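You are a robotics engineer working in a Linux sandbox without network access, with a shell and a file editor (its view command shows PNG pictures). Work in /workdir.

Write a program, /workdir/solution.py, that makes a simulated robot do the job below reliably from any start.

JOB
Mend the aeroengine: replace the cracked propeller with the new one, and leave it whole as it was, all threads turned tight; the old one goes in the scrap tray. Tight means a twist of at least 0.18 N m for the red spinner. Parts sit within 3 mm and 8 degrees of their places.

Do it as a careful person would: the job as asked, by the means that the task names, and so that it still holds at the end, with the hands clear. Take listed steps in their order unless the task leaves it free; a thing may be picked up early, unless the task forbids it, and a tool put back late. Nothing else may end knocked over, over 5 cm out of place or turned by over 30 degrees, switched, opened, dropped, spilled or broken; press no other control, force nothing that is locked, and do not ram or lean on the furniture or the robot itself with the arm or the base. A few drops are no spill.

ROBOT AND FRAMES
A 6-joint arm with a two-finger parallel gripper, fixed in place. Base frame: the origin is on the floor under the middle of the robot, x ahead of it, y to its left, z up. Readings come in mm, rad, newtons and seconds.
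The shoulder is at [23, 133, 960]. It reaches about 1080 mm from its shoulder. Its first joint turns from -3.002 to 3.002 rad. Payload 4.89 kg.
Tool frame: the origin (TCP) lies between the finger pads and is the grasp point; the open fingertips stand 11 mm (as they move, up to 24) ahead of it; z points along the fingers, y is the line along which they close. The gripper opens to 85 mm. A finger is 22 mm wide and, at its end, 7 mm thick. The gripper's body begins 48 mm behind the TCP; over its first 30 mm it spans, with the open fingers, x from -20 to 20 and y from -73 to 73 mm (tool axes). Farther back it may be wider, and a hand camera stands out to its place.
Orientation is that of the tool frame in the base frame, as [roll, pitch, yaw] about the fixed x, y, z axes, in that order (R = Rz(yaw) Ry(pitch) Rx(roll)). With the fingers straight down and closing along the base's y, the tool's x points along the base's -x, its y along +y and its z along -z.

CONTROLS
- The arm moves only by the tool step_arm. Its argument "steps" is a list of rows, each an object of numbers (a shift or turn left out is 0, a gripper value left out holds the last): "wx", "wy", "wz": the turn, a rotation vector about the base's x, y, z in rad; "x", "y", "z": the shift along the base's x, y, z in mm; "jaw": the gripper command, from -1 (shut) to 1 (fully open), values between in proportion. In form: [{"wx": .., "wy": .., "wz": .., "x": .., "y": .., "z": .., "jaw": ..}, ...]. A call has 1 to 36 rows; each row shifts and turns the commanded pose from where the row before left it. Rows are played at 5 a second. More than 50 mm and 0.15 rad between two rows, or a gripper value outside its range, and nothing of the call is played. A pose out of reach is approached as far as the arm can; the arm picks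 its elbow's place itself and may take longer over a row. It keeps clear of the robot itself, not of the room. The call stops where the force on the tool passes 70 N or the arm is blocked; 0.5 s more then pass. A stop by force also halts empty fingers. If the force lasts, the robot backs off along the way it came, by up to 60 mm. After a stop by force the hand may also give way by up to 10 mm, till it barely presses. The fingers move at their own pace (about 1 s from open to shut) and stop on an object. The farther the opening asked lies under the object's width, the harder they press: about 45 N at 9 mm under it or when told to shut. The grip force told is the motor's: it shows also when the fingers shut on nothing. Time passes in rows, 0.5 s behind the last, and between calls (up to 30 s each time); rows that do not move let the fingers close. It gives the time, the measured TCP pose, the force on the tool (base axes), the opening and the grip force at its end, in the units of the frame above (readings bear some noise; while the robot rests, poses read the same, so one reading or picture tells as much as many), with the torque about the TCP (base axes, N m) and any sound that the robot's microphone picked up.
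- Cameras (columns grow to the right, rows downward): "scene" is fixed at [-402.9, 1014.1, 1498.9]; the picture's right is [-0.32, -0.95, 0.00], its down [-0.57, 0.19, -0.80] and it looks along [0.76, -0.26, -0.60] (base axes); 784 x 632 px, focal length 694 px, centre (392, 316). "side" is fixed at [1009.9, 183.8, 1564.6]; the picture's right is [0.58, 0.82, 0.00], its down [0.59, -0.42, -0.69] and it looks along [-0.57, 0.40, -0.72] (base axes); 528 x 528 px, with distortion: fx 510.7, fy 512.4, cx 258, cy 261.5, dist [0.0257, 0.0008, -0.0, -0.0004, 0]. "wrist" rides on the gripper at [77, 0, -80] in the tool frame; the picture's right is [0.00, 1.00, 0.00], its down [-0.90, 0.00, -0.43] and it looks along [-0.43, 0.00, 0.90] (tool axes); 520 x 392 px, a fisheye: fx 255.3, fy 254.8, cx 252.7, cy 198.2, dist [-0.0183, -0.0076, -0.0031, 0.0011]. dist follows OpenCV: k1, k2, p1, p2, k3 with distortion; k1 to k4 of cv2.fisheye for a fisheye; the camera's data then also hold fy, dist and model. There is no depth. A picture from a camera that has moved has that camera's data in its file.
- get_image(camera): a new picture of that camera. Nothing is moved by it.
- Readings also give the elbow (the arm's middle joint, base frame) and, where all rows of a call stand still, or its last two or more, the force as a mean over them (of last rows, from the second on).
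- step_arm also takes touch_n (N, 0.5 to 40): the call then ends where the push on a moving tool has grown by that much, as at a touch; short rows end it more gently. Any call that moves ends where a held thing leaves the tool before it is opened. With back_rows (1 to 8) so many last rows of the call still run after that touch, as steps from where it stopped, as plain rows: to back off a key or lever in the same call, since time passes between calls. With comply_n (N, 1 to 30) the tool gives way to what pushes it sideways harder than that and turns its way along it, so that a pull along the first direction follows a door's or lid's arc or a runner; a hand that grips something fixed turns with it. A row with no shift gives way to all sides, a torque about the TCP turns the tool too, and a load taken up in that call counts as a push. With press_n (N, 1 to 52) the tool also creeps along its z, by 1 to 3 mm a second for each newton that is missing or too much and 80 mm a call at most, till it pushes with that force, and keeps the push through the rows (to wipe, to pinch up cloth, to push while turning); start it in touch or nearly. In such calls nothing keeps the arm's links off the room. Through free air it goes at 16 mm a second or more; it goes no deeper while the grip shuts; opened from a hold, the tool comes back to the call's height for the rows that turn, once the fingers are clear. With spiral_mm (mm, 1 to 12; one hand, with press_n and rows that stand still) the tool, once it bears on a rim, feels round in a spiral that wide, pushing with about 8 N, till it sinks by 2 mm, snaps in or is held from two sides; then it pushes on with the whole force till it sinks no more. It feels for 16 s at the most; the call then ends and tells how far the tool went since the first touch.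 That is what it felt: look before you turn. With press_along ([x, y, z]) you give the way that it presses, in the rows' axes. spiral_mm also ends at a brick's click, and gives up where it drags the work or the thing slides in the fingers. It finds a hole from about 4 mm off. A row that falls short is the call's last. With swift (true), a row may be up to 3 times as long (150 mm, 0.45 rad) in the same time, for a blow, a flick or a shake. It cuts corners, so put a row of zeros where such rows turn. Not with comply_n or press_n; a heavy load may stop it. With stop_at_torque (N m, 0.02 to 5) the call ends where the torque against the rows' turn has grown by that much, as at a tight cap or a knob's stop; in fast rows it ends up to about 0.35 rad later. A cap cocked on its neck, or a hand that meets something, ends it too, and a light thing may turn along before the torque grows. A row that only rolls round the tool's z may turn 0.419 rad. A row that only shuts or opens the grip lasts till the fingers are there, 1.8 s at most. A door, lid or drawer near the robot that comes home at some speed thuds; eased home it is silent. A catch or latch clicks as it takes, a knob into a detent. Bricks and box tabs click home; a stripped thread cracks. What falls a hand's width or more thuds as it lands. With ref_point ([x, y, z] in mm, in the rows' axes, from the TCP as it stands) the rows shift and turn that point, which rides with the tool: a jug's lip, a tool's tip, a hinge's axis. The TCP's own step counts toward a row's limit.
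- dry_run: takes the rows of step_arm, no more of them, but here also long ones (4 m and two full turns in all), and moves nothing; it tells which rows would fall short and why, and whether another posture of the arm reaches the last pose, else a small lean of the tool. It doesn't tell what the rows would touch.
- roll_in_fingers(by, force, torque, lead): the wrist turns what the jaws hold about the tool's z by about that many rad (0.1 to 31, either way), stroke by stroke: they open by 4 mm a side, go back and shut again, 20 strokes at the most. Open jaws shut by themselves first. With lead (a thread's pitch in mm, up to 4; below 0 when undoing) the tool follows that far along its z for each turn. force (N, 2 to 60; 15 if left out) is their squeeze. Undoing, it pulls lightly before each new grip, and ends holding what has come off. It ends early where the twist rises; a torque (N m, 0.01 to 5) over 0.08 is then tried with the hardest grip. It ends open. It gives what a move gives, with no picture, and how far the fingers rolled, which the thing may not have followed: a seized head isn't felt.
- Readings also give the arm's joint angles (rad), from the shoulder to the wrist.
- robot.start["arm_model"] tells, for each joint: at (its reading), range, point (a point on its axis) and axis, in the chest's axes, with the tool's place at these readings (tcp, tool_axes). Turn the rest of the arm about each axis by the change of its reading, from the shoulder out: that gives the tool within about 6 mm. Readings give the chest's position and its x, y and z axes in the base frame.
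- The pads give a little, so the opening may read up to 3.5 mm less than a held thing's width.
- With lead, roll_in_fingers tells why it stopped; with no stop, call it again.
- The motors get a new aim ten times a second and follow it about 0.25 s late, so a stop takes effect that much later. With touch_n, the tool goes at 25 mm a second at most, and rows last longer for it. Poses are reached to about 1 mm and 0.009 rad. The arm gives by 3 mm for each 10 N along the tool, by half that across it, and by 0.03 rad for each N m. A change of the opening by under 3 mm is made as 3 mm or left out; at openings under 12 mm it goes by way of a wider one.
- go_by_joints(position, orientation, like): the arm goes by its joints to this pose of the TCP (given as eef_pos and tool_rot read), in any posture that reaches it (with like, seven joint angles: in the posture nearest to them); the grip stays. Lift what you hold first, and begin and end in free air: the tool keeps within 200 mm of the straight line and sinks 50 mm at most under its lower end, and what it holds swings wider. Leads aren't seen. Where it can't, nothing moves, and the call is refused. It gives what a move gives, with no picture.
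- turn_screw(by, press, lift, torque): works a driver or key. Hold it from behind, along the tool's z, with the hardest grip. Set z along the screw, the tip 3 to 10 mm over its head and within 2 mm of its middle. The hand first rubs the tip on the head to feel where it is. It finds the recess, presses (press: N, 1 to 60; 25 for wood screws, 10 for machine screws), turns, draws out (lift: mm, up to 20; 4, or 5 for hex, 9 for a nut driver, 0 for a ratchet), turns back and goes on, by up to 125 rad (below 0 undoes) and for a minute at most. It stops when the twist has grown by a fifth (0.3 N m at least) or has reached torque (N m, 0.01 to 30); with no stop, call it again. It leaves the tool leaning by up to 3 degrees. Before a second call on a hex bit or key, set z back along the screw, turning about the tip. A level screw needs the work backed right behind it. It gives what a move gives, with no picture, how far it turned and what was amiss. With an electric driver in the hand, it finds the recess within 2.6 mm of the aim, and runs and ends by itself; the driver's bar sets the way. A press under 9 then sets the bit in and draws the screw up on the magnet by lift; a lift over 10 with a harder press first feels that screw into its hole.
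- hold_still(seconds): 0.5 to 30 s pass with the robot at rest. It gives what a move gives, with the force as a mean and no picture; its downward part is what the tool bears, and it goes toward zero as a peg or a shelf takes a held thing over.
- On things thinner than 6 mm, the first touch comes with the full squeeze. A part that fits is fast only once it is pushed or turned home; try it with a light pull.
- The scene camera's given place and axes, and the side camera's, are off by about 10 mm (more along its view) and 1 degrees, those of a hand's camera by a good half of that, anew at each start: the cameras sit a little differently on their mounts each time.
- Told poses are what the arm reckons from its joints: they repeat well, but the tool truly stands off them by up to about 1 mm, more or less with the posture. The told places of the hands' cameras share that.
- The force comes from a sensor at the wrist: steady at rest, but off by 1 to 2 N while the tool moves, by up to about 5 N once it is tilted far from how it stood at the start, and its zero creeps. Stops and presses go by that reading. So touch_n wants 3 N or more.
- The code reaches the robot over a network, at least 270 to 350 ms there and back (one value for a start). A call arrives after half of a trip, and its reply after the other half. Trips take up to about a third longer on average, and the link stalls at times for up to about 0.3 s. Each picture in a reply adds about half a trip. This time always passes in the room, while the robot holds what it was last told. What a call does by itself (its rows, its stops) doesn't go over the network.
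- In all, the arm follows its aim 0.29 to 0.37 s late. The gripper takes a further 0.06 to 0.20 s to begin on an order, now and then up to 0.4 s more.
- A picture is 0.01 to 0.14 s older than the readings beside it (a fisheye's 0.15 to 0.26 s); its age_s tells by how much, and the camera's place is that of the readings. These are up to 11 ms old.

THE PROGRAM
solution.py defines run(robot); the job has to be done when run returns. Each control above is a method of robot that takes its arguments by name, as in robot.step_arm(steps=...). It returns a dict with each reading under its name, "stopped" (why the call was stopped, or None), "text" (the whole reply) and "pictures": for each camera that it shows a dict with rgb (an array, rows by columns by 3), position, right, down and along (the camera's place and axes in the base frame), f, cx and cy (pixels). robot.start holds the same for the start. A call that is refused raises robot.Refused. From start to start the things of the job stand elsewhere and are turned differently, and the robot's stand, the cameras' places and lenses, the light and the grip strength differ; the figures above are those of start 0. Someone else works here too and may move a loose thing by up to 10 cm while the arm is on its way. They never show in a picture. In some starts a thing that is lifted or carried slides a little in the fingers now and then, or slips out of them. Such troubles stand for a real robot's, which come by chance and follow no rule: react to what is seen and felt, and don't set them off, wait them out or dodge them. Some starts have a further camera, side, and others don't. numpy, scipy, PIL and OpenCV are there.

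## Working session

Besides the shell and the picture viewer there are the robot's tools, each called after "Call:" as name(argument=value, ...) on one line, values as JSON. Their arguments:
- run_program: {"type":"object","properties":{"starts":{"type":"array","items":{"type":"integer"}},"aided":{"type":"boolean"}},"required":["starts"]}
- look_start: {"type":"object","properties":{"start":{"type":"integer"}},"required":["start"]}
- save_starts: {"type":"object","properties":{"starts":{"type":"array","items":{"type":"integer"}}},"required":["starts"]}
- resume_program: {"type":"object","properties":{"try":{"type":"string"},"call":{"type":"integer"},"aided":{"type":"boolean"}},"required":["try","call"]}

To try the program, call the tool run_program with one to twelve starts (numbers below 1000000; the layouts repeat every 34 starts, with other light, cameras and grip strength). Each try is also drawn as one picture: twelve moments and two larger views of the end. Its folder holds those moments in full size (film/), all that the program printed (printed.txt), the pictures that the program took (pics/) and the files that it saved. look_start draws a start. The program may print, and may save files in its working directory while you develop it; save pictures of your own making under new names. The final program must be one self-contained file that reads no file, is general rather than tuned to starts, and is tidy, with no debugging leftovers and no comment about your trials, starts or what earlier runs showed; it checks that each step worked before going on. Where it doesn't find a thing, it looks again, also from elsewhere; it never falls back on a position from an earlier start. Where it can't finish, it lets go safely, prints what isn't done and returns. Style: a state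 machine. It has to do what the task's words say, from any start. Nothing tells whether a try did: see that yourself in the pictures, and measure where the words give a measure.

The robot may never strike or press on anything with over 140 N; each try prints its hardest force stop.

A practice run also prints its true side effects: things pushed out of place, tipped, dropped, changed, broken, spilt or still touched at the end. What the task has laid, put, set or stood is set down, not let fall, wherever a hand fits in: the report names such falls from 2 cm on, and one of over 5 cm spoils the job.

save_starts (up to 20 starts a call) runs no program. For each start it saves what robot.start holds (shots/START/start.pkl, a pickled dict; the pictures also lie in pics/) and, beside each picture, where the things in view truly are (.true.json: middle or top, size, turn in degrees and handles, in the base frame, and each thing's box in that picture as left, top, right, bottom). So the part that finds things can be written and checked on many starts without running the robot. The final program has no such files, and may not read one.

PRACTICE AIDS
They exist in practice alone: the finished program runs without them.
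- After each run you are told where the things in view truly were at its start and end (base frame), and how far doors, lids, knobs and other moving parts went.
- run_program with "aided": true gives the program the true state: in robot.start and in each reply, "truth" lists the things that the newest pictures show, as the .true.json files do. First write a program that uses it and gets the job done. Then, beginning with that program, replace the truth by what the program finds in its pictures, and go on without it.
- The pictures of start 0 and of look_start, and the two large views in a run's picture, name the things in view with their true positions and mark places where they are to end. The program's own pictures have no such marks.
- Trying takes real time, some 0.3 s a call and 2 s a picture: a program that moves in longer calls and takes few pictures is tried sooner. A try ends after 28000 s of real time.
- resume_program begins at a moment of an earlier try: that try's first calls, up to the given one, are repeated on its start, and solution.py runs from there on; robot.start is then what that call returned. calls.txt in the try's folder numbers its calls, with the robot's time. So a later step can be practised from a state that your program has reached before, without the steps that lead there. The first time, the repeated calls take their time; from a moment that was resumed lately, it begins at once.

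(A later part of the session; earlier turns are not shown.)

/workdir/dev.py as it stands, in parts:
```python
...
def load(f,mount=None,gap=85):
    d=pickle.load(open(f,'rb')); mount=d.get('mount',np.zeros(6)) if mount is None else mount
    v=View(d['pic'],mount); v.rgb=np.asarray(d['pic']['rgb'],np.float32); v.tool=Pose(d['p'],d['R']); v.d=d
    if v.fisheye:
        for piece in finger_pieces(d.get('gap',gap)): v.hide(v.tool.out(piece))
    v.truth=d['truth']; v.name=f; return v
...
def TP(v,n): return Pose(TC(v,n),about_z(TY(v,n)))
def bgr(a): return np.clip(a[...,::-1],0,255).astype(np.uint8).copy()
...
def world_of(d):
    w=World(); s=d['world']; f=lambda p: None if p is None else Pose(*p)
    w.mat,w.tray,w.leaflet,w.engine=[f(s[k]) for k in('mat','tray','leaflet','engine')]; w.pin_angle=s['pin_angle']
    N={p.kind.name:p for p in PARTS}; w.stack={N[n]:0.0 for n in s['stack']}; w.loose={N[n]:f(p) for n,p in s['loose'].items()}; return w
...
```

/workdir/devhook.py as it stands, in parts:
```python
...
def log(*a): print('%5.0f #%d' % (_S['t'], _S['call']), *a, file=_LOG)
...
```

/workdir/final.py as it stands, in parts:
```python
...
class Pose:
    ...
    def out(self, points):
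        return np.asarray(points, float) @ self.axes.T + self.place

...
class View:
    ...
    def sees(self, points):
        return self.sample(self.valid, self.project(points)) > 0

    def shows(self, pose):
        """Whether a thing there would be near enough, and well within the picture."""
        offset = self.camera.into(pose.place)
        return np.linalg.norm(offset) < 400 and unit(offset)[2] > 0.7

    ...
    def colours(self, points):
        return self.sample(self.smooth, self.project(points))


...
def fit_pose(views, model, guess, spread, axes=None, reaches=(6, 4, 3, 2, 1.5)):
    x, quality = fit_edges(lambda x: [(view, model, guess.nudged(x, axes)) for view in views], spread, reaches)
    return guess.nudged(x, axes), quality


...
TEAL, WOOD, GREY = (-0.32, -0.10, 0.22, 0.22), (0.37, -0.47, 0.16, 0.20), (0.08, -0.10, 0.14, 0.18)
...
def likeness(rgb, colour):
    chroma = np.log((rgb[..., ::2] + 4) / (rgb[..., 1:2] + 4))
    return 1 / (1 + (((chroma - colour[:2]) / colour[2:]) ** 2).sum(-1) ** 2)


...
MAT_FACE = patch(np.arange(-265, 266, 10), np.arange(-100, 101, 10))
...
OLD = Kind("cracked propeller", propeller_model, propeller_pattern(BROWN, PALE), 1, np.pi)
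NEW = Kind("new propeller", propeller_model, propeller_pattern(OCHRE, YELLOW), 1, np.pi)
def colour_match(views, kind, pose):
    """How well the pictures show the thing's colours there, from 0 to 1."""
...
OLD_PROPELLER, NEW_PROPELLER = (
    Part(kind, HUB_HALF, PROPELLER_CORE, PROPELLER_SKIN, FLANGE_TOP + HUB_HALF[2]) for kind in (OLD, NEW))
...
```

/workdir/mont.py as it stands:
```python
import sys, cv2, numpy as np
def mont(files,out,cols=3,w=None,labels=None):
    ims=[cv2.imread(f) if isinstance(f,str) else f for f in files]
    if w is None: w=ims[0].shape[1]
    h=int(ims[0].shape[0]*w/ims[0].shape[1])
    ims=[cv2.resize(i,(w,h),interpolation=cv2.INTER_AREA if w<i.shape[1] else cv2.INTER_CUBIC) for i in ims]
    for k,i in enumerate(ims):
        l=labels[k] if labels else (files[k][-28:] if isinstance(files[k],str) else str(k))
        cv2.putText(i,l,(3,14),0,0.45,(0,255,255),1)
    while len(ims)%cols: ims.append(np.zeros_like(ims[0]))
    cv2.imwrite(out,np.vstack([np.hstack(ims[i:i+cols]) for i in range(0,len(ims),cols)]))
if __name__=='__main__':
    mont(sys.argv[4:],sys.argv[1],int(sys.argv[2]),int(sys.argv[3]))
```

```bash
cd /workdir && cat src/80_job.py; cat devhook.py; cat lg.sh; cat chk.py
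```

```text
# ---------------------------------------------------------------- the job

TIGHT_TWIST = 0.28
SEAT_PLAY, SQUARE, MOST_TROUBLES = 2.5, 0.07, 14


class Job:
    """The state machine: each state is a method that returns the next one."""

    def __init__(self, robot):
        self.robot = robot
        self.arm, self.world = Arm(robot), World()
        self.plan = Planner(self.arm, self.world)
        self.part = None  # the part being worked on
        self.grip = None  # its pose in the tool frame while it is held
        self.measured = self.held_well = self.scrapped = self.tight = False

    @property
    def load(self):
        return None if self.grip is None else self.grip.out(self.part.skin)

    @property
    def holding(self):
        return self.arm.gap > 1.5 and self.arm.squeeze > 5

    def travel(self, goal):
        for stop in self.plan.route(goal, self.load):
            self.arm.go(stop)

    def look_at(self, place, height=175, roll=0.0):
        self.travel(self.plan.viewpoint(place, height, roll, self.load))
        return self.arm.look()

    def overview(self, mat, z):
        """A picture of the whole mat, from its near side."""
        tool = Pose([*mat.out([0, -40, 0])[:2], z], about_z(mat.yaw - np.pi / 2) @ DOWN)
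        while self.arm.posture(tool)[0] < 3 * SPARE_REACH:
            tool = tool.shifted(10 * unit((self.arm.shoulder - tool.place) * [1, 1, 0]))
        self.arm.go(tool, 40)
        return self.arm.look()

    def first_sights(self):
        """Sets of pictures to look for the mat in: the fixed cameras, then the hand's from several sides."""
        pictures = self.robot.start["pictures"]
        for name in ("scene", "side"):
            if name in pictures:
                yield [View(pictures[name]), View(pictures["wrist"])]
        z = self.arm.tool.place[2]
        for bearing in (0.0, 0.8, 1.6, -0.8):
            self.arm.go(self.arm.upright([*(about_z(bearing) @ [650, 0, 0])[:2], z]), 40)
            yield [self.arm.look()]

    def survey(self):
        arm, world = self.arm, self.world
        for views in self.first_sights():
            rough = spot_mat(views, Pose([300, 0, 0]), (700, 1000), arm.shoulder[2] - np.arange(20, 321, 40))
            if rough is None:
                continue
            views = [self.overview(rough, arm.tool.place[2])]
            rough = spot_mat(views, rough, (250, 250), rough.place[2] + np.arange(-120, 121, 20))
            world.mat = rough and fit_mat(views, rough)
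            if world.mat:
                break
        else:
            raise Trouble("the mat is not to be seen")
        views = [self.overview(world.mat, world.level + 280)]
        world.mat = fit_mat(views, world.mat) or world.mat
        world.engine = find_fixture(views, world, ENGINE, None, 0.4)
        if world.engine is None:
            raise Trouble("the engine is not to be seen")
        world.leaflet = find_leaflet(views, world)
        self.whole_mat = views[0]
        return self.measure

    def feel_spinner(self):
        """Touches the spinner's tip with the shut fingers; returns how much higher it is than reckoned."""
        arm = self.arm
        top = self.world.seat(RED_SPINNER).place + SPINNER_HALF * UP
        above = arm.upright(top + (fingertip(0) + 22) * UP)
        above = above.shifted(3.5 * above.axes[:, 1])
        self.travel(above.backed(15))
        arm.set_gap(0)
        arm.go(above, 8)
        if not arm.feel(44):
            raise Trouble("the spinner was not felt")
        rise = arm.tool.place[2] - fingertip(0) - top[2]
        arm.go(arm.tool.backed(8), 8)
        arm.set_gap(FULL_GAP)
        return rise

    def measure(self):
        arm, world = self.arm, self.world
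        views = [self.look_at(world.engine.place, 205, roll) for roll in (-1.5, 1.5, 0)]
        world.engine = find_fixture(views[-1:], world, ENGINE, world.engine, 0.4) or world.engine
        views.insert(0, self.whole_mat)
        arm.mount = calibrate(views, world, arm.mount, 10)
        rise = self.feel_spinner() * UP
        world.mat, world.engine = world.mat.shifted(rise), world.engine.shifted(rise)
        views.append(arm.look())
        arm.mount = calibrate(views, world, arm.mount, 0)
        world.pin_angle = find_pin_angle(views, world)
        world.leaflet = find_leaflet(views, world)
        world.tray = find_fixture(views[:1], world, TRAY, None, 0.45)
        self.measured = True
        return self.choose

    def refresh(self, view):
        """Follows whatever the picture shows; anything loose may have been moved."""
        world = self.world
        engine = find_fixture([view], world, ENGINE, world.engine, 0.45) if view.shows(world.engine) else None
        world.engine = engine or world.engine
        if world.tray and view.shows(world.tray):
            world.tray = find_fixture([view], world, TRAY, world.tray, 0.45) or world.tray
        for part, last in list(world.loose.items()):
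            pose = find_loose(view, world, part) if view.shows(last) else None
            if pose:
                world.loose[part] = pose
            elif part is self.part:
                world.forget(part)
        return engine is not None

    def choose(self):
        world = self.world
        top = next(reversed(world.stack), None)
        self.part = next((part for part in PARTS if world.pose_of(part) is None), None)
        if self.part or world.tray is None:
            return self.find
        unseated = top and (not self.tight if top is RED_SPINNER else world.stack[top] > SEAT_PLAY)
        if NEW_PROPELLER in world.loose and not self.plan.square_grasp(NEW_PROPELLER, world.loose[NEW_PROPELLER]):
            self.part = NEW_PROPELLER
        elif OLD_PROPELLER in world.stack or unseated:
            self.part = top
        else:
            self.part = world.wanted if self.scrapped else OLD_PROPELLER
        return self.grasp if self.part else self.inspect

    def find(self):
        """Looks for a missing part, or the tray, all along the mat and from several sides."""
        world, part = self.world, self.part
        places = [world.mat.out([x, 0, 0]) for x in (-230, -80, 70, 220)]
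        places.sort(key=lambda place: np.linalg.norm(place - self.arm.tool.place))
        if part is None:
            places.sort(key=lambda place: -world.mat.into(place)[0])
        self.arm.set_gap(FULL_GAP)
        for (roll, area), place in product(((0, WORK_AREA), (1.4, WORK_AREA + 70), (-1.4, WORK_AREA + 140)), places):
            view = self.look_at(place, 175, roll)
            self.refresh(view)
            if part is None:
                world.tray = find_fixture([view], world, TRAY, None, 0.45)
            else:
                self.spot(view, part, area)
            if world.pose_of(part) if part else world.tray:
                return self.choose
        raise Trouble(f"the {part.kind.name if part else TRAY.name} is not to be seen")

    def spot(self, view, part, area):
        world = self.world
        pose = find_loose(view, world, part, area)
        if pose:
            world.loose[part] = pose
        elif view.shows(world.engine) and all(other.seat < part.seat for other in world.stack):
            above = find_on_shaft(view, world, part)
            if above is not None:
                world.stack[part] = above

    def approach(self, plan, hover):
        """Goes over the planned station and looks, until the plan holds still."""
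        arm = self.arm
        station = plan()
        for _ in range(5):
            if station is None:
                raise Trouble(f"the hand has no room for the {self.part.kind.name}")
            if self.grip is None and abs(arm.gap - station.opening) > 3:
                arm.set_gap(station.opening)
            self.travel(hover(station.tool))
            view = arm.look()
            if self.grip is not None:
                self.follow_grip(view)
            engine_seen = self.refresh(view)
            if self.grip is None and self.world.pose_of(self.part) is None:
                raise Trouble(f"the {self.part.kind.name} is gone from its place")
            if not engine_seen and station.tool.apart(self.world.engine) < FOOT_RADIUS:
                raise Trouble("the engine is gone from its place")
            before, station = station, plan()
            if station and station.tool.apart(before.tool) < 4 and abs(station.opening - before.opening) < 3 and \
                    np.linalg.norm(angle_of(station.tool.axes @ before.tool.axes.T)) < 0.1:
                arm.settle(hover(station.tool))
                return station
        raise Trouble(f"the place for the {self.part.kind.name} does not hold still")

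    def follow_grip(self, view):
        if not self.holding:
            raise Trouble(f"the {self.part.kind.name} left the fingers")
        grip = find_in_hand(view, self.arm.tool, self.part, self.grip)
        self.grip = grip or self.grip
        self.held_well = grip is not None and grip.tilt < SQUARE and abs(grip.place[0]) < 9 and \
            grip.place[2] < fingertip(self.arm.gap) + 0.5

    def grasp(self):
        arm, world, part = self.arm, self.world, self.part
        station = self.approach(lambda: self.plan.grasp(part), lambda tool: tool.backed(APPROACH))
        if arm.move(station.tool, 5, touch_n=6) and np.linalg.norm(station.tool.place - arm.tool.place) > 3:
            raise Trouble(f"the fingers met something beside the {part.kind.name}")
        grip = arm.tool.inverse() @ world.pose_of(part)
        if part is RED_SPINNER and part in world.stack:
            self.tight = False
            if not any("come off" in arm.roll(-1, 30, torque) for torque in (0.4, 0.6)):
                raise Trouble("the spinner does not come off")
        arm.set_gap(0)
        if not self.holding:
            raise Trouble(f"the fingers missed the {part.kind.name}")
        self.grip = squeezed(part, grip, arm.gap)
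        self.scrapped &= part is not OLD_PROPELLER
        world.forget(part)
        arm.draw_back(APPROACH)
        self.follow_grip(arm.look())
        return self.deliver

    def deliver(self):
        return self.mount if self.part is self.world.wanted and self.scrapped and self.held_well else self.set_down

    def let_go(self, opening):
        self.arm.set_gap(opening)
        self.grip = None

    def set_down(self):
        arm, world, part = self.arm, self.world, self.part
        plan = self.plan.scrapping if part is OLD_PROPELLER else self.plan.parking
        station = self.approach(lambda: plan(part, self.grip), lambda tool: tool.backed(APPROACH))
        arm.go(station.tool.shifted(14 * UP), 5, touch_n=5)
        if not arm.feel(30):
            raise Trouble(f"the {part.kind.name} met no ground")
        world.loose[part] = world.resting(part, arm.tool @ self.grip)
        sink = abs(arm.tool.axes[2, 1]) * (station.opening - arm.gap) / 2
        if sink > 2:  # the lower finger of a leaning hand needs room to open
            arm.go(arm.tool.shifted((sink - 1) * UP), 5)
        self.let_go(station.opening)
        arm.draw_back(APPROACH)
        self.refresh(arm.look())
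        if part is OLD_PROPELLER:
            self.scrapped = world.in_tray(part)
        return self.choose

    def mount(self):
        arm, world, part = self.arm, self.world, self.part
        clear = SHAFT_TOP + 14 - (part.seat - part.half[2])
        station = self.approach(lambda: self.plan.mounting(part, self.grip), lambda tool: tool.shifted(clear * UP))
        if not self.held_well:
            return self.set_down
        seated = station.tool.place[2] + (THREAD_LENGTH if part is RED_SPINNER else 0.0)
        if not arm.feel(clear + 6):
            raise Trouble(f"the {part.kind.name} missed the shaft")
        for attempt in range(5):
            if arm.tool.place[2] < seated + SEAT_PLAY:
                break
            if attempt == 4 or arm.tool.apart(station.tool) > 6:
                raise Trouble(f"the {part.kind.name} does not go down the shaft")
            arm.stay(press_n=8, spiral_mm=4)
        if not self.holding:
            raise Trouble(f"the {part.kind.name} left the fingers")
        if part is RED_SPINNER:
            return self.tighten
        world.stack[part] = 0.0
        self.let_go(station.opening)
        arm.draw_back(APPROACH)
        return self.choose

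    def tighten(self):
        """Runs the spinner down with a light grip, then turns it tight with the wrist."""
        arm, world = self.arm, self.world
        self.grip, world.stack[RED_SPINNER] = None, 0.0
        for _ in range(3):
            if "twist" not in arm.roll(1, 10, 0.06):
                break
            station = self.plan.grasp(RED_SPINNER)
            arm.go(station.tool, 14, touch_n=6)
            arm.set_gap(0)
            self.tight = self.holding and arm.twist(TIGHT_TWIST)
            self.let_go(station.opening)
            if self.tight:
                arm.draw_back(APPROACH)
                return self.choose
        raise Trouble("the spinner does not get tight")

    def inspect(self):
        """The stack is as high as it was, and the cracked propeller lies in the tray."""
        world = self.world
        self.refresh(self.look_at(world.engine.place, 205))
        if abs(self.feel_spinner()) > SEAT_PLAY:
            self.tight = False
            raise Trouble("the spinner is not home")
        self.part = OLD_PROPELLER
        self.refresh(self.look_at(world.tray.place, 205))
        self.scrapped = world.in_tray(OLD_PROPELLER)
        if not self.scrapped:
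            raise Trouble("the cracked propeller is not in the tray")
        print("The new propeller is on, the spinner is tight and the cracked propeller lies in the tray.")
        return None

    def recover(self):
        """Backs off and looks at how things stand."""
        arm, world = self.arm, self.world
        arm.stay(6)
        if self.grip is not None and not self.holding:
            self.grip = None
        if self.grip is None:
            arm.set_gap(max(arm.gap, 2 * PLATE_RADIUS + PLAYS[1]))
        if world.engine is None or arm.tool.place[2] < world.level + SHAFT_TOP + APPROACH:
            arm.draw_back(APPROACH if world.engine else 0)
        if not self.measured:
            return self.survey
        self.part = self.part if self.grip else None
        self.refresh(self.look_at(world.engine.place, 205))
        return self.deliver if self.grip else self.choose

    def give_up(self):
        """Sets down what the hand holds, opens it and says what is left to do."""
        arm, world = self.arm, self.world
        try:
            if self.grip is not None:
                station = self.plan.parking(self.part, self.grip)
                if station:
                    self.travel(station.tool.backed(APPROACH))
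                arm.feel(200)
            self.let_go(arm.gap + PLAYS[0])
            arm.draw_back(APPROACH)
        except (Trouble, self.robot.Refused) as trouble:
            print(f"The hand stays where it is: {trouble}.")
        undone = [f"mounting the {part.kind.name}" for part in MENDED
                  if OLD_PROPELLER in world.stack or world.stack.get(part, np.inf) > SEAT_PLAY]
        undone += [] if self.tight else ["tightening the spinner"]
        undone += [] if self.scrapped else ["scrapping the cracked propeller"]
        print("Not done:", ", ".join(undone) or "the last check")


def run(robot):
    job = Job(robot)
    state, troubles = job.survey, 0
    while state:
        try:
            state = state()
        except (Trouble, robot.Refused) as trouble:
            troubles += 1
            print(f"Trouble in {state.__name__}: {trouble}.")
            state = job.recover if troubles < MOST_TROUBLES else job.give_up


# ======== dev hooks
import pickle as _pk, sys as _sys, time as _time, traceback as _tb
np.set_printoptions(suppress=True, precision=1, linewidth=250)
_S = dict(n=0, truth={}, t=0, arm=None, call=0, prev={})
_LOG = open('log.txt', 'w', buffering=1)
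def log(*a): print('%5.0f #%d' % (_S['t'], _S['call']), *a, file=_LOG)
def _fmt(x):
    if isinstance(x, Pose): return 'P%s%s' % (x.place, np.degrees(Rotation.from_matrix(x.axes).as_euler('xyz')))
    if isinstance(x, Part): return x.kind.name
    if isinstance(x, Kind): return x.name
    if isinstance(x, Station): return "S(%s o%.0f)" % (_fmt(x.tool), x.opening)
    if isinstance(x, (float, np.floating)): return '%.2f' % x
    if isinstance(x, np.ndarray): return str(x)
    if isinstance(x, (str, bool, int, type(None))): return str(x)
    if callable(x): return getattr(x, '__name__', '')
    return ''
class _Spy:
    def __init__(s, r): s.r = r; s.start = r.start; s.Refused = r.Refused; s._t(r.start)
    def _t(s, o):
        tr = o.get('truth') or []
        if isinstance(tr, dict): tr = tr.get('things', [])
        for t in tr:
            n = t['name']; c = np.array(t.get('centre', t.get('top'))); p = _S['truth'].get(n); _S['truth'][n] = t
            if p and (np.linalg.norm(c - p.get('centre', p.get('top'))) > 2.5 or p.get('tilt') != t.get('tilt')) and 'moves' not in t and n != 'scrap tray': log('      TRUTH', n, c, t.get('yaw'), t.get('tilt'))
    def __getattr__(s, name):
        def f(**k):
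            o = getattr(s.r, name)(**k); _S['call'] += 1; _S['t'] = o.get('t', _S['t'])
            if name == 'get_image':
                s._t(o); a = _S['arm']; pic = o['pictures'][k['camera']]; tool = View(pic).told @ a.camera_on_tool.inverse()
                _pk.dump(dict(pic=pic, p=tool.place, R=tool.axes, gap=a.gap, mount=a.mount, truth=dict(_S['truth']), world=_snap()), open('%03d.pkl' % _S['n'], 'wb')); log('    pic', _S['n'], _fmt(tool)); _S['n'] += 1
            elif o.get('stopped') or name != 'step_arm' or len(k) > 1 or 'jaw' in k['steps'][0]:
                log('    ', name, {a: b for a, b in k.items() if a != 'steps'}, np.array(o['eef_pos']), 'gap', o['finger_gap'], o['gripper_force'], 'F', o['force'], 'Mz', o['moment'][2], o.get('fingers rolled', ''), str(o.get('stopped') or '')[:70])
            return o
        return f
def _snap():
    w = _S.get('world'); f = lambda p: None if p is None else (p.place, p.axes)
    return w and dict(mat=f(w.mat), tray=f(w.tray), leaflet=f(w.leaflet), engine=f(w.engine), pin_angle=w.pin_angle, stack=[p.kind.name for p in w.stack], loose={k.kind.name: f(p) for k, p in w.loose.items()})
def _trace(f, pre=False):
    def g(*a, **k):
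        t = _time.process_time(); _S['q'] = []
        if pre: log('==', f.__name__, *filter(None, map(_fmt, a)))
        try: r = f(*a, **k)
        except Trouble as e: log('  !!', f.__name__, e); raise
        if not pre: log('  ', f.__name__, *filter(None, map(_fmt, a)), '->', _fmt(r), ' '.join(_S['q'][:8]), '(%.1fs)' % (_time.process_time() - t))
        return r
    g.__name__ = f.__name__
    return g
_fe = fit_edges
def fit_edges(*a):
    r = _fe(*a); _S.setdefault('q', []).append('q%.2f' % r[1]); return r
for _n in 'spot_mat fit_mat find_leaflet find_fixture find_pin_angle calibrate find_on_shaft find_loose find_in_hand'.split(): globals()[_n] = _trace(globals()[_n])
for _n in ("grasp", "parking", "mounting", "scrapping"):
    if hasattr(Planner, _n): setattr(Planner, _n, _trace(getattr(Planner, _n)))
for _n in 'survey measure choose find unscrew grasp set_down mount tighten inspect recover give_up'.split():
    if hasattr(Job, _n): setattr(Job, _n, _trace(getattr(Job, _n), True))
_ai, _wi = Arm.__init__, World.__init__
def _ai2(s, r): _S['arm'] = s; _ai(s, r)
def _wi2(s): _S['world'] = s; _wi(s)
Arm.__init__, World.__init__ = _ai2, _wi2
_run = run
def run(robot):
    try: _run(_Spy(robot))
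    except Exception: log(_tb.format_exc()); print(_tb.format_exc()[-600:])
#!/bin/bash
# lg.sh RUN [pattern to drop]
grep -v "find_fixture\|  pic\|step_arm {} \|== choose\|spot_mat\|fit_mat${2:+\\|$2}" /workdir/runs/$1*/log.txt | sed 's/  */ /g; s/stopped in row [0-9]*: //; s/the force on the tool changed.*/TOUCH/; s/(0\.[0-9]s)//; s/step_arm //; s/F \[[^]]*\] Mz [-0-9.]*//; s/\[ /[/g' | cut -c1-200
"""summary of runs from their logs: python3 chk.py 017"""
import sys,glob,re
for pre in sys.argv[1:]:
  for d in sorted(glob.glob(f'/workdir/runs/{pre}_*'),key=lambda d:int(d.split('start')[1])):
    L=open(d+'/log.txt').read().splitlines(); out=[]
    for i,l in enumerate(L):
        m=re.search(r'== (\w+)',l)
        if m and m[1] not in('choose','survey','measure'): out.append({'grasp':'g','set_down':'s','mount':'M','tighten':'T','inspect':'I','find':'f','recover':'R','give_up':'X'}[m[1]])
        if 'spiral_mm' in l: out.append('~')
        if '!!' in l: out.append('!')
    print(d.split('/')[-1],''.join(out))
```

```bash
cd /workdir && python3 chk.py 017; ./lg.sh 017_start15 | head -30; echo; ./lg.sh 017_start22 | tail -40 | head -24
```

```text
017_start2 fgsgsg!RfgsgsgMgM~~gMTI
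017_start3 fgsgsgsf!Rf!Rf!Rf!Rf!Rf!Rf!Rf!Rf!Rf!Rf!Rf!Rf!Rf!X
017_start8 fgsgsgsgsgM~gMgMTI
017_start11 fgsgsgsf!Rf!Rf!Rf!Rf!Rf!Rf!Rf!Rf!Rf!Rf!Rf!Rf!Rf!X
017_start15 !R!R!R!R!R!R!R!R!R!R!R!R!R!X
017_start22 !R!R!R!R!RfgsgsgsgsgM~~gM~gMsgMTI!RI!RI!RI!RI!RI!RI!RI!RI!X
017_start23 fgsgsgsgsgM~gMgMTI
017_start26 fgsgsgsgsgsgM~~gM~gMTI
017_start30 fgsgsgsgM~gM~gMTI
017_start31 fgsgsgsgsgsgMgM~gMTI
 0 #0 == survey
 8 #4 find_leaflet -> P[396.7 772.4 762.9][0. 0. -46.8] q0.74 q0.52 q0.45 
 8 #4 == measure
 24 #10 calibrate [0. 0. 0. 0. 0. 0.] 10 -> [7.3 -3. -2.2 -0. -0. -0. ] q0.79 
 24 #10 !! measure there is no clear way
 24 #10 == recover
 29 #13 == survey
 38 #17 find_leaflet -> P[390.7 771.3 763.6][0. 0. -46.2] q0.84 
 38 #17 == measure
 53 #23 calibrate [7.3 -3. -2.2 -0. -0. -0. ] 10 -> [7.9 -2.8 -2.3 -0. -0. -0. ] q0.80 
 53 #23 !! measure there is no clear way
 53 #23 == recover
 58 #26 == survey
 66 #30 find_leaflet -> P[390.2 772.4 763.3][0. 0. -46.4] q0.79 q0.51 q0.49 
 66 #30 == measure
 82 #36 calibrate [7.9 -2.8 -2.3 -0. -0. -0. ] 10 -> [7. -2.8 -3.8 -0. -0. -0. ] q0.80 
 82 #36 !! measure there is no clear way
 82 #36 == recover
 87 #39 == survey
 95 #43 find_leaflet -> P[389.7 770.3 765.5][0. 0. -46.] q0.82 q0.41 q0.49 
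 95 #43 == measure
 110 #49 calibrate [7. -2.8 -3.8 -0. -0. -0. ] 10 -> [7.2 -2.5 -3.9 -0. -0. -0. ] q0.80 
 110 #49 !! measure there is no clear way
 110 #49 == recover
 115 #52 == survey
 123 #56 find_leaflet -> P[389.3 770.5 765.1][0. 0. -46.] q0.84 
 123 #56 == measure
 138 #62 calibrate [7.2 -2.5 -3.9 -0. -0. -0. ] 10 -> [7. -2.6 -3.7 -0. 0. -0. ] q0.81 
 138 #62 !! measure there is no clear way
 138 #62 == recover

 840 #301 {'touch_n': 7} [663.7 631.3 982.5] gap 48.2 0.1  
 840 #301 == inspect
 842 #303 TRUTH red spinner [664. 631. 918.] -97.0 0
 842 #303 find_loose cracked propeller -> P[821.5 460.2 800.5][0. -0. -135.5] q0.91 
 842 #303 !! inspect there is no clear way
 842 #303 == recover
 849 #308 == inspect
 851 #310 !! inspect there is no clear way
 851 #310 == recover
 858 #315 find_loose cracked propeller -> P[821.3 460.4 800.5][0. -0. -135.5] q0.89 
 858 #315 == inspect
 860 #317 find_loose cracked propeller -> P[821.5 460.4 800.5][0. -0. -135.5] q0.91 
 860 #317 !! inspect there is no clear way
 860 #317 == recover
 867 #322 == inspect
 869 #324 find_loose cracked propeller -> P[821.6 460.3 800.5][0. -0. -135.4] q0.88 
 869 #324 !! inspect there is no clear way
 869 #324 == recover
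 876 #329 find_loose cracked propeller -> P[821.2 460.4 800.5][0. -0. -135.5] q0.90 
 876 #329 == inspect
 878 #331 !! inspect there is no clear way
 878 #331 == recover
 885 #336 == inspect
 887 #338 find_loose cracked propeller -> P[821.2 460.4 800.5][0. 0. -135.5] q0.91 
```

```bash
cd /workdir && grep -n "" runs/017_start11/log.txt | sed 's/  */ /g' | cut -c1-220 | awk '/scrapping/{f=1} f' | head -40; echo; ./lg.sh 017_start2/ | grep -B14 -A25 "left the fingers" | head -70
```

```text
129: 302 #93 scrapping cracked propeller P[ 1.2 0.4 18.6][180. -0.3 -0.3] -> S(P[689.5 408.6 818.9][-180. -0.3 -135.5] o45) (0.0s)
130: 309 #97 TRUTH cracked propeller [688. 409. 854.] -135.0 0
131: 309 #97 pic 20 P[689.7 409.4 873.6][ 179.9 -0.3 -135.4]
132: 309 #97 find_in_hand P[689.7 409.4 873.6][ 179.9 -0.3 -135.4] cracked propeller P[ 1.2 0.4 18.6][180. -0.3 -0.3] -> P[ 1.3 0.4 18.9][-180. -1. -0.2] q0.85 (0.0s)
133: 309 #97 find_fixture engine P[588.6 529.7 789.3][ 0. 0. -23.8] 0.45 -> P[588.3 529.6 789.3][ 0. 0. -23.8] q0.76 (0.0s)
134: 309 #97 find_fixture scrap tray P[688.3 408. 789.3][ 0. 0. 44.8] 0.45 -> P[687.3 406.8 789.3][ 0. 0. 44.8] q0.63 (0.0s)
135: 309 #97 scrapping cracked propeller P[ 1.3 0.4 18.9][-180. -1. -0.2] -> S(P[688.7 407.6 819.2][ 180. -1. -135.4] o45) (0.0s)
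136: 317 #101 step_arm {'touch_n': 5} [689.1 408.1 833.2] gap 26.0 39.0 F [-0.2, 0.5, -0.4] Mz 0.03 
137: 320 #102 step_arm {'touch_n': 4.0} [689. 408. 819.6] gap 26.0 38.8 F [-0.1, 0.4, 0.3] Mz 0.01 stopped in row 10: the force on the tool changed by as much as was ask
138: 322 #103 step_arm {} [689. 408. 819.6] gap 45.6 0.0 F [-0.1, 0.5, -0.1] Mz 0.01 
139: 326 #105 step_arm {'touch_n': 7} [689.8 409. 874. ] gap 45.6 0.1 F [-0.2, 0.4, -0.8] Mz 0.01 
140: 326 #106 TRUTH cracked propeller [687. 407. 800.] -135.0 0
141: 326 #106 pic 21 P[689.8 409.3 874.2][ 179.9 -1. -135.4]
142: 326 #106 find_fixture engine P[588.3 529.6 789.3][ 0. 0. -23.8] 0.45 -> P[588.5 529.8 789.3][ 0. 0. -23.9] q0.73 (0.0s)
143: 326 #106 find_fixture scrap tray P[687.3 406.8 789.3][ 0. 0. 44.8] 0.45 -> P[687.5 406.7 789.3][ 0. 0. 44.8] q0.67 (0.0s)
144: 326 #106 find_loose cracked propeller -> None q0.86 q0.88 q0.88 q0.87 q0.40 q0.83 q0.24 q0.22 (0.9s)
145: 326 #106 == choose
146: 326 #106 == find
147: 329 #107 step_arm {} [689.8 409. 874. ] gap 85.3 0.1 F [-0.2, 0.3, -0.7] Mz 0.01 
148: 333 #110 pic 22 P[715.7 407.3 965.2][-180. 0.1 -158.4]
149: 333 #110 find_fixture engine P[588.5 529.8 789.3][ 0. 0. -23.9] 0.45 -> P[588.3 529.8 789.3][ 0. 0. -23.7] q0.89 (0.0s)
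150: 333 #110 find_fixture scrap tray P[687.5 406.7 789.3][ 0. 0. 44.8] 0.45 -> P[687.9 406.5 789.3][ 0. 0. 44.9] q0.61 (0.0s)
151: 333 #110 find_loose cracked propeller [325. 160.] -> None q0.22 q0.24 q0.24 q0.25 q0.23 q0.24 q0.24 q0.21 (0.9s)
152: 333 #110 find_on_shaft cracked propeller -> None q0.34 q0.29 q0.26 q0.30 q0.32 q0.27 q0.28 q0.22 (0.1s)
153: 337 #112 pic 23 P[608. 516.7 964.3][-179.7 0.1 -147. ]
154: 337 #112 find_fixture engine P[588.3 529.8 789.3][ 0. 0. -23.7] 0.45 -> P[589.1 529.9 789.3][ 0. 0. -23.9] q0.83 (0.0s)
155: 337 #112 find_fixture scrap tray P[687.9 406.5 789.3][ 0. 0. 44.9] 0.45 -> P[688.4 406.5 789.3][ 0. 0. 44.9] q0.94 (0.0s)
156: 337 #112 find_loose spinner -> P[468.7 644.2 807. ][ 0. 0. -2.9] q1.00 (0.0s)
157: 337 #112 find_loose cracked propeller [325. 160.] -> None q0.25 q0.28 q0.26 q0.29 q0.35 q0.33 q0.32 q0.30 (0.8s)
158: 337 #112 find_on_shaft cracked propeller -> None q0.28 q0.25 q0.22 q0.25 q0.25 q0.23 q0.27 q0.25 (0.1s)
159: 340 #114 pic 24 P[499.1 626.5 964.4][ 179.9 0.2 -135.1]
160: 340 #114 find_fixture engine P[589.1 529.9 789.3][ 0. 0. -23.9] 0.45 -> P[589.7 529.9 789.3][ 0. 0. -23.8] q0.87 (0.0s)
161: 340 #114 find_loose new propeller -> P[345.2 744.4 796.3][ 0. 0. 51.1] q0.94 (0.0s)
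162: 340 #114 find_loose spinner -> P[469.5 643.5 807. ][ 0. 0. -2.9] q1.00 (0.0s)
163: 340 #114 find_loose hub plate -> P[395. 674.9 793.8][ 0. 0. -62.6] q1.00 (0.0s)
164: 340 #114 find_loose cracked propeller [325. 160.] -> None q0.36 q0.36 q0.24 q0.32 q0.33 q0.35 q0.25 q0.40 (0.9s)
165: 340 #114 find_on_shaft cracked propeller -> None q0.22 q0.24 q0.27 q0.32 q0.31 q0.35 q0.28 q0.29 (0.1s)
166: 344 #116 pic 25 P[390. 735.3 964.6][ 179.8 -0.1 -123.7]
167: 344 #116 find_loose new propeller -> P[345.9 744.6 796.3][ 0. 0. 51.] q0.88 (0.0s)
168: 344 #116 find_loose spinner -> P[470.3 643.8 807. ][ 0. 0. -2.9] q1.00 (0.0s)
grep: /workdir/runs/017_start2/*/log.txt: No such file or directory
```

```bash
cd /workdir && cat dev.py; cat > t18.py <<'EOF'
from dev import *
import pickle
ims=[]
for f in ['runs/017_start11/021.pkl','runs/017_start11/022.pkl','runs/017_start3/021.pkl','runs/017_start3/022.pkl']:
    d=pickle.load(open(f,'rb'))
    ims.append(bgr(d['pic']['rgb']) if False else np.asarray(d['pic']['rgb'])[...,::-1])
cv2.imwrite('v/a.png',np.vstack([np.hstack(ims[:2]),np.hstack(ims[2:])]))
EOF
python3 t18.py; ./lg.sh 017_start2 | head -0; grep -v "find_fixture\|  pic" runs/017_start2/log.txt | sed 's/  */ /g' | cut -c1-200 | grep -B14 -A25 "left the fingers"
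```

```text
import glob,pickle,os,sys,time,json
import numpy as np
np.set_printoptions(suppress=True, precision=2, linewidth=200)
for _f in sorted(glob.glob('/workdir/src/*.py')): exec(compile(open(_f).read(),_f,'exec'))
from mont import mont
def load(f,mount=None,gap=85):
    d=pickle.load(open(f,'rb')); mount=d.get('mount',np.zeros(6)) if mount is None else mount
    v=View(d['pic'],mount); v.rgb=np.asarray(d['pic']['rgb'],np.float32); v.tool=Pose(d['p'],d['R']); v.d=d
    if v.fisheye:
        for piece in finger_pieces(d.get('gap',gap)): v.hide(v.tool.out(piece))
    v.truth=d['truth']; v.name=f; return v
def TC(v,n): t=v.truth[n]; return np.array(t.get('centre',t.get('top')))
def TY(v,n): return np.radians(v.truth[n]['yaw'])
def TP(v,n): return Pose(TC(v,n),about_z(TY(v,n)))
def bgr(a): return np.clip(a[...,::-1],0,255).astype(np.uint8).copy()
def overlay(v,model,pose,size=400,gain=1.4,pad=1.25,box=None):
    e=model(pose.into(v.camera.place)); P=pose.out(e[:,:3]); px=v.project(P); ok=v.sees(P)
    c=(px.max(0)+px.min(0))/2; h=max(np.abs(px-c).max()*pad,15)
    if box is not None: c=v.project(pose.place); h=box
    S=size/(2*h); M=np.array([[S,0,-(c[0]-h)*S],[0,S,-(c[1]-h)*S]])
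    im=cv2.warpAffine(bgr(v.rgb*gain),M,(size,size),flags=cv2.INTER_CUBIC)
    for p,o in zip(px,ok): cv2.circle(im,tuple(np.round((p-c+h)*S*8).astype(int).tolist()),9,(0,255,0) if o else (255,0,255),-1,cv2.LINE_AA,3)
    return im
MO=pickle.load(open('/workdir/mounts.pkl','rb'))
def gapof(f):
    t=os.path.basename(f)[3:-4]; n=int(os.path.basename(f)[:2])
    if n<5 or '009' in f: return 85
    return 30 if t in('off','lift','carry','low','grip','over','in') else 47
def L(f):
    f=glob.glob('/workdir/runs/'+f+'*.pkl')[0]; r=f.split('/')[-2]
    return load(f,MO[r],gapof(f)) if r in MO else load(f)
def world_of(d):
    w=World(); s=d['world']; f=lambda p: None if p is None else Pose(*p)
    w.mat,w.tray,w.leaflet,w.engine=[f(s[k]) for k in('mat','tray','leaflet','engine')]; w.pin_angle=s['pin_angle']
    N={p.kind.name:p for p in PARTS}; w.stack={N[n]:0.0 for n in s['stack']}; w.loose={N[n]:f(p) for n,p in s['loose'].items()}; return w
class FakeRobot:
    def __init__(s,n=0): s.start=pickle.load(open(f'/workdir/shots/{n}/start.pkl','rb'))
def eul(p): return np.degrees(Rotation.from_matrix(p.axes).as_euler('xyz')).round(1)
def lean(tool,mat): a=-mat.axes.T@tool.axes[:,2]; return np.degrees(np.arctan2(a[:2],a[2])).round()
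 269 #71 step_arm {'touch_n': 7} [502.9 669.7 870.8] gap 47.9 0.1 F [-0.5, -0.5, -0.5] Mz -0.02 
 269 #72 TRUTH red spinner [503. 669. 807.] 157.0 0
 269 #72 find_loose new propeller -> P[485.3 741.2 795.6][-0. -0. -0.1] q0.86 (0.0s)
 269 #72 find_loose spinner -> P[502. 668.8 806.3][ 0. 0. 151.6] q0.97 (0.0s)
 269 #72 == choose
 269 #72 == grasp
 269 #72 grasp hub plate -> S(P[630. 602.4 915.6][ 180. 0. -142.2] o52) (0.0s)
 271 #73 step_arm {} [502.8 669.7 870.7] gap 52.0 0.0 F [-0.4, -0.4, -0.9] Mz -0.01 
 280 #78 find_loose new propeller -> P[484.8 742.4 795.6][-0. -0. 0.1] q0.97 (0.0s)
 280 #78 find_loose spinner -> P[502.1 670.4 806.3][ 0. 0. 151.6] q1.00 (0.0s)
 280 #78 grasp hub plate -> S(P[628.9 603.8 915.6][-180. 0. -142.2] o52) (0.0s)
 287 #81 step_arm {'touch_n': 6} [629.3 603.7 915.3] gap 52.0 0.0 F [-0.3, -0.1, 0.2] Mz 0.01 
 289 #82 step_arm {} [629.2 603.7 915.5] gap 32.3 29.3 F [-0.1, -0.2, 0.2] Mz 0.01 
 292 #84 step_arm {'touch_n': 7} [629.2 603.7 950.6] gap 0.0 22.7 F [0.4, -0.4, -0.3] Mz -0.02 stopped in row 8: the held thing left the tool; the commanded pose is 
 292 #85 !! grasp the hub plate left the fingers
 292 #85 == recover
 297 #87 step_arm {} [629.3 603.7 950.6] gap 44.9 0.0 F [0.5, -0.4, -0.2] Mz -0.02 
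 301 #89 step_arm {'touch_n': 7} [ 629.2 603.8 1005.9] gap 44.9 0.1 F [-0.1, -0.2, -0.4] Mz -0.01 
 303 #91 find_loose new propeller -> P[484.8 742.5 795.6][-0. -0. 0.1] q0.97 (0.0s)
 303 #91 find_loose spinner -> P[502.2 670.4 806.3][ 0. 0. 151.6] q1.00 (0.0s)
 303 #91 == choose
 303 #91 == find
 305 #92 step_arm {} [644.3 615.7 993.8] gap 84.7 0.1 F [0.3, 0.1, -0.4] Mz -0.01 
 308 #95 find_loose spinner -> P[501.8 670.7 806.3][ 0. 0. 151.6] q1.00 (0.0s)
 308 #95 find_loose hub plate [325. 160.] -> None q0.40 q0.42 q0.56 q0.54 (0.0s)
 308 #95 find_on_shaft hub plate -> 1.50 q0.76 q0.76 q0.76 q0.16 q0.23 q0.19 (0.0s)
 308 #95 == choose
 308 #95 == grasp
 308 #95 grasp hub plate -> S(P[628.8 604.2 917.1][ 180. 0. -142.3] o52) (0.0s)
 310 #96 step_arm {} [672.3 596.8 963.3] gap 52.7 0.0 F [-0.1, -0.5, -0.4] Mz 0.02 
 313 #99 find_loose new propeller -> P[484.7 742.7 795.6][-0. -0. 0.1] q0.95 (0.0s)
 313 #99 find_loose spinner -> P[502. 670.6 806.3][ 0. 0. 151.6] q1.00 (0.0s)
 313 #99 grasp hub plate -> S(P[628.9 604. 917.1][-180. 0. -142.3] o52) (0.0s)
 321 #103 step_arm {'touch_n': 6} [628.4 604.4 916.8] gap 52.7 0.1 F [-0.1, -0.3, 1.3] Mz 0.0 
 323 #104 step_arm {} [628.8 603.7 916.6] gap 32.3 30.6 F [0.9, -2.2, 1.2] Mz 0.0 
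 328 #106 step_arm {'touch_n': 7} [628.2 604.5 972.2] gap 32.3 29.4 F [0.1, 0.5, -0.4] Mz -0.02 
 328 #107 TRUTH hub plate [629. 605. 951.] 2.0 0
 328 #107 find_in_hand P[628.1 604.7 972.3][ 179.7 -0.1 -142.6] hub plate P[-0.1 -0. 20.2][ 179.8 0.1 -144.3] -> P[ 0.3 -0. 20.4][-180. 0.1 -144.3] q0.92 (0.0s)
 328 #107 == set_down
 328 #107 parking hub plate P[ 0.3 -0. 20.4][-180. 0.1 -144.3] -> S(P[474.5 804.8 813.6][ 180. -0.1 -142.6] o52) (0.8s)
```

View /workdir/v/a.png

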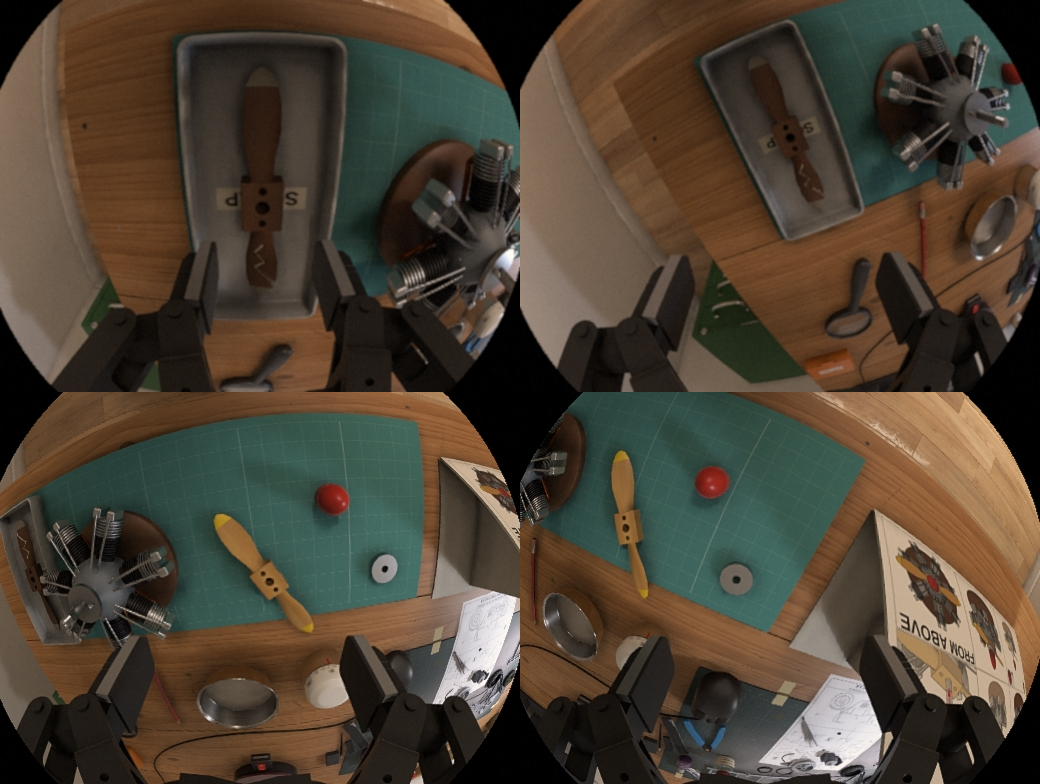

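```bash
cd /workdir && cat > t19.py <<'EOF'
from dev import *
def chroma(v,pose,pts,h):
    P=pose.out(np.column_stack([pts,np.full(len(pts),h)])); P=P[v.sees(P)]
    if len(P)<3: return np.full(3,np.nan)
    c=v.colours(P); return np.append(np.median(np.log((c[:,::2]+4)/(c[:,1:2]+4)),0),np.median(c[:,1]))
for run in sorted(glob.glob('runs/01[3-7]_*')):
    rows=[]
    for f in sorted(glob.glob(run+'/[0-9]*.pkl')):
        d=pickle.load(open(f,'rb'))
        if 'truth' not in d or not d.get('world'): continue
        T=d['truth']; k=[n for n in T if 'crack' in n]
        if not k: continue
        t=T[k[0]]; c=np.array(t.get('centre',t.get('top')))
        if abs(c[2]-800)>1: continue
        v=load(f); p=TP(v,k[0])
        if not v.shows(p): continue
        p,q=fit_pose([v],OLD.model,p,[4,4,0,0,0,.06])
        rows.append(np.concatenate([[q,colour_match([v],OLD,p),colour_match([v],NEW,p)]]+[chroma(v,p,OLD.pattern[i][0],1) for i in (1,0,2)]))
        if len(rows)>3: break
    if rows: print(run[5:],np.nanmedian(rows,0), 'min',np.nanmin(rows,0)[:2])
EOF
python3 t19.py
```

```text
013_start0 [ 0.8   0.58  0.13  0.36 -0.35 49.35  0.11 -0.22 94.97  0.07 -0.12 90.25] min [0.79 0.51]
015_start19 [ 0.91  0.67  0.1   0.35 -0.31 38.94  0.12 -0.2  56.75  0.07 -0.1  61.87] min [0.8  0.63]
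015_start28 [ 0.9   0.67  0.11  0.38 -0.32 45.48  0.11 -0.19 81.05  0.09 -0.1  83.25] min [0.83 0.62]
015_start32 [ 0.89  0.5   0.11  0.41 -0.34 31.26  0.15 -0.22 47.21  0.1  -0.11 58.66] min [0.84 0.45]
015_start4 [ 0.88  0.69  0.12  0.35 -0.32 39.28  0.12 -0.21 60.86  0.06 -0.09 71.35] min [0.82 0.64]
016_start19 [ 0.87  0.65  0.12  0.37 -0.32 41.72  0.11 -0.22 62.22  0.07 -0.1  73.15] min [0.77 0.62]
016_start28 [ 0.69  0.61  0.09  0.38 -0.32 42.9   0.13 -0.2  65.38  0.09 -0.1  69.99] min [0.57 0.54]
016_start32 [ 0.43  0.52  0.09  0.36 -0.34 31.59  0.13 -0.19 48.94  0.14 -0.14 61.08] min [0.01 0.  ]
016_start4 [ 0.81  0.67  0.11  0.35 -0.32 39.86  0.11 -0.21 59.18  0.06 -0.09 67.68] min [0.39 0.53]
017_start11 [ 0.85  0.32  0.13  0.46 -0.41 28.89  0.17 -0.26 48.53  0.13 -0.13 62.24] min [0.84 0.27]
017_start2 [ 0.83  0.68  0.09  0.37 -0.29 49.42  0.13 -0.19 83.15  0.08 -0.08 92.91] min [0.79 0.63]
017_start22 [ 0.87  0.46  0.12  0.41 -0.34 39.17  0.17 -0.23 56.78  0.11 -0.11 77.5 ] min [0.77 0.45]
017_start23 [ 0.76  0.43  0.12  0.38 -0.35 37.41  0.15 -0.24 50.48  0.11 -0.14 70.58] min [0.22 0.04]
017_start26 [ 0.86  0.7   0.12  0.36 -0.32 36.46  0.12 -0.2  59.84  0.06 -0.08 72.35] min [0.83 0.69]
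017_start3 [ 0.87  0.28  0.18  0.44 -0.43 29.31  0.15 -0.28 48.88  0.11 -0.14 63.15] min [0.85 0.23]
017_start30 [ 0.53  0.49  0.11  0.37 -0.34 35.5   0.1  -0.2  58.83  0.08 -0.12 57.28] min [0.25 0.44]
017_start31 [ 0.78  0.34  0.16  0.42 -0.4  41.18  0.15 -0.26 64.19  0.11 -0.15 88.62] min [0.41 0.11]
017_start8 [ 0.8   0.67  0.08  0.32 -0.27 46.96  0.08 -0.18 64.48  0.02 -0.03 86.89] min [ 0.17 -0.  ]
```

```bash
cd /workdir && cat > t20.py <<'EOF'
from dev import *
def chroma(v,pose,pts,h):
    P=pose.out(np.column_stack([pts,np.full(len(pts),h)])); P=P[v.sees(P)]
    if len(P)<3: return np.full(3,np.nan)
    c=v.colours(P); return np.append(np.median(np.log((c[:,::2]+4)/(c[:,1:2]+4)),0),np.median(c[:,1]))
for run in sorted(glob.glob('runs/01[3-7]_*')):
    rows=[];nw=[]
    for f in sorted(glob.glob(run+'/[0-9]*.pkl'))[2:30]:
        d=pickle.load(open(f,'rb'))
        if not d.get('world') or d['world']['mat'] is None: continue
        v=load(f); w=world_of(d)
        P=w.mat.out(np.column_stack([MAT_FACE,np.zeros(len(MAT_FACE))])); P=P[v.sees(P)]; c=v.colours(P); c=c[likeness(c,TEAL)>0.3]
        rows.append(np.append(np.median(np.log((c[:,::2]+4)/(c[:,1:2]+4)),0),np.median(c[:,1])))
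        if NEW_PROPELLER in w.loose and v.shows(w.loose[NEW_PROPELLER]):
            p=w.loose[NEW_PROPELLER]; p,q=fit_pose([v],OLD.model,p,[4,4,0,0,0,.06])
            if q>0.7: nw.append(np.concatenate([[colour_match([v],NEW,p),colour_match([v],OLD,p)]]+[chroma(v,p,OLD.pattern[i][0],1) for i in (1,0)]))
    if rows: print(run[5:],np.median(rows,0),np.std(rows,0),np.nanmedian(nw,0) if nw else '')
EOF
python3 t20.py
```

```text
013_start0 [-0.43 -0.1  93.16] [0.01 0.01 9.12] [  0.87  -0.02   0.33  -0.61 106.72   0.25  -1.14 135.01]
015_start19 [-0.44 -0.07 86.91] [0.01 0.01 6.24] [  0.79  -0.03   0.32  -0.58  93.87   0.24  -1.   124.6 ]
015_start28 [-0.43 -0.07 97.44] [0.01 0.01 7.57] [  0.24  -0.1    0.24  -0.36 120.43   0.22  -0.56 152.84]
015_start32 [-0.42 -0.07 77.95] [0.01 0.01 6.32] [  0.47   0.04   0.27  -0.45  99.03   0.23  -0.69 124.94]
015_start4 [ -0.45  -0.06 109.62] [0.01 0.01 9.11] 
016_start19 [-0.44 -0.07 88.05] [0.01 0.01 6.68] [  0.65   0.     0.31  -0.57  83.45   0.25  -0.97 104.08]
016_start28 [-0.42 -0.07 95.48] [0.02 0.02 9.91] [  0.4   -0.03   0.26  -0.41 111.02   0.21  -0.7  138.25]
016_start32 [-0.42 -0.07 80.62] [0.01 0.01 6.17] [  0.37   0.03   0.26  -0.46  92.42   0.23  -0.58 118.97]
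016_start4 [ -0.45  -0.06 107.99] [0.01 0.01 9.56] [  0.48   0.     0.31  -0.54  95.57   0.26  -0.73 127.48]
017_start11 [-0.41 -0.06 92.4 ] [ 0.01  0.01 10.2 ] [  0.85  -0.05   0.35  -0.57 102.05   0.29  -1.12 128.56]
017_start15 [ -0.42  -0.03 103.4 ] [0.01 0.   5.71] 
017_start2 [ -0.43  -0.05 112.95] [0.01 0.01 6.8 ] [  0.74   0.06   0.29  -0.48 127.6    0.24  -0.9  148.77]
017_start22 [ -0.39  -0.09 103.34] [0.   0.   6.84] 
017_start23 [-0.42 -0.09 77.51] [0.01 0.01 8.24] [  0.86   0.03   0.33  -0.57  89.58   0.27  -1.05 100.87]
017_start26 [-0.45 -0.07 99.6 ] [0.01 0.   5.68] [  0.88   0.02   0.29  -0.55 115.26   0.23  -1.07 136.7 ]
017_start3 [-0.41 -0.1  87.24] [ 0.01  0.01 12.24] [  0.89   0.01   0.34  -0.58 102.32   0.26  -1.17 125.79]
017_start30 [-0.44 -0.08 83.24] [0.02 0.01 7.19] [  0.86  -0.01   0.33  -0.62 107.22   0.26  -1.11 131.18]
017_start31 [-0.42 -0.09 90.63] [ 0.02  0.01 10.17] [  0.71   0.05   0.31  -0.53 117.99   0.25  -0.78 145.17]
017_start8 [ -0.47  -0.03 105.7 ] [ 0.01  0.   12.34] [  0.8    0.04   0.27  -0.51 121.7    0.19  -0.93 151.52]
```

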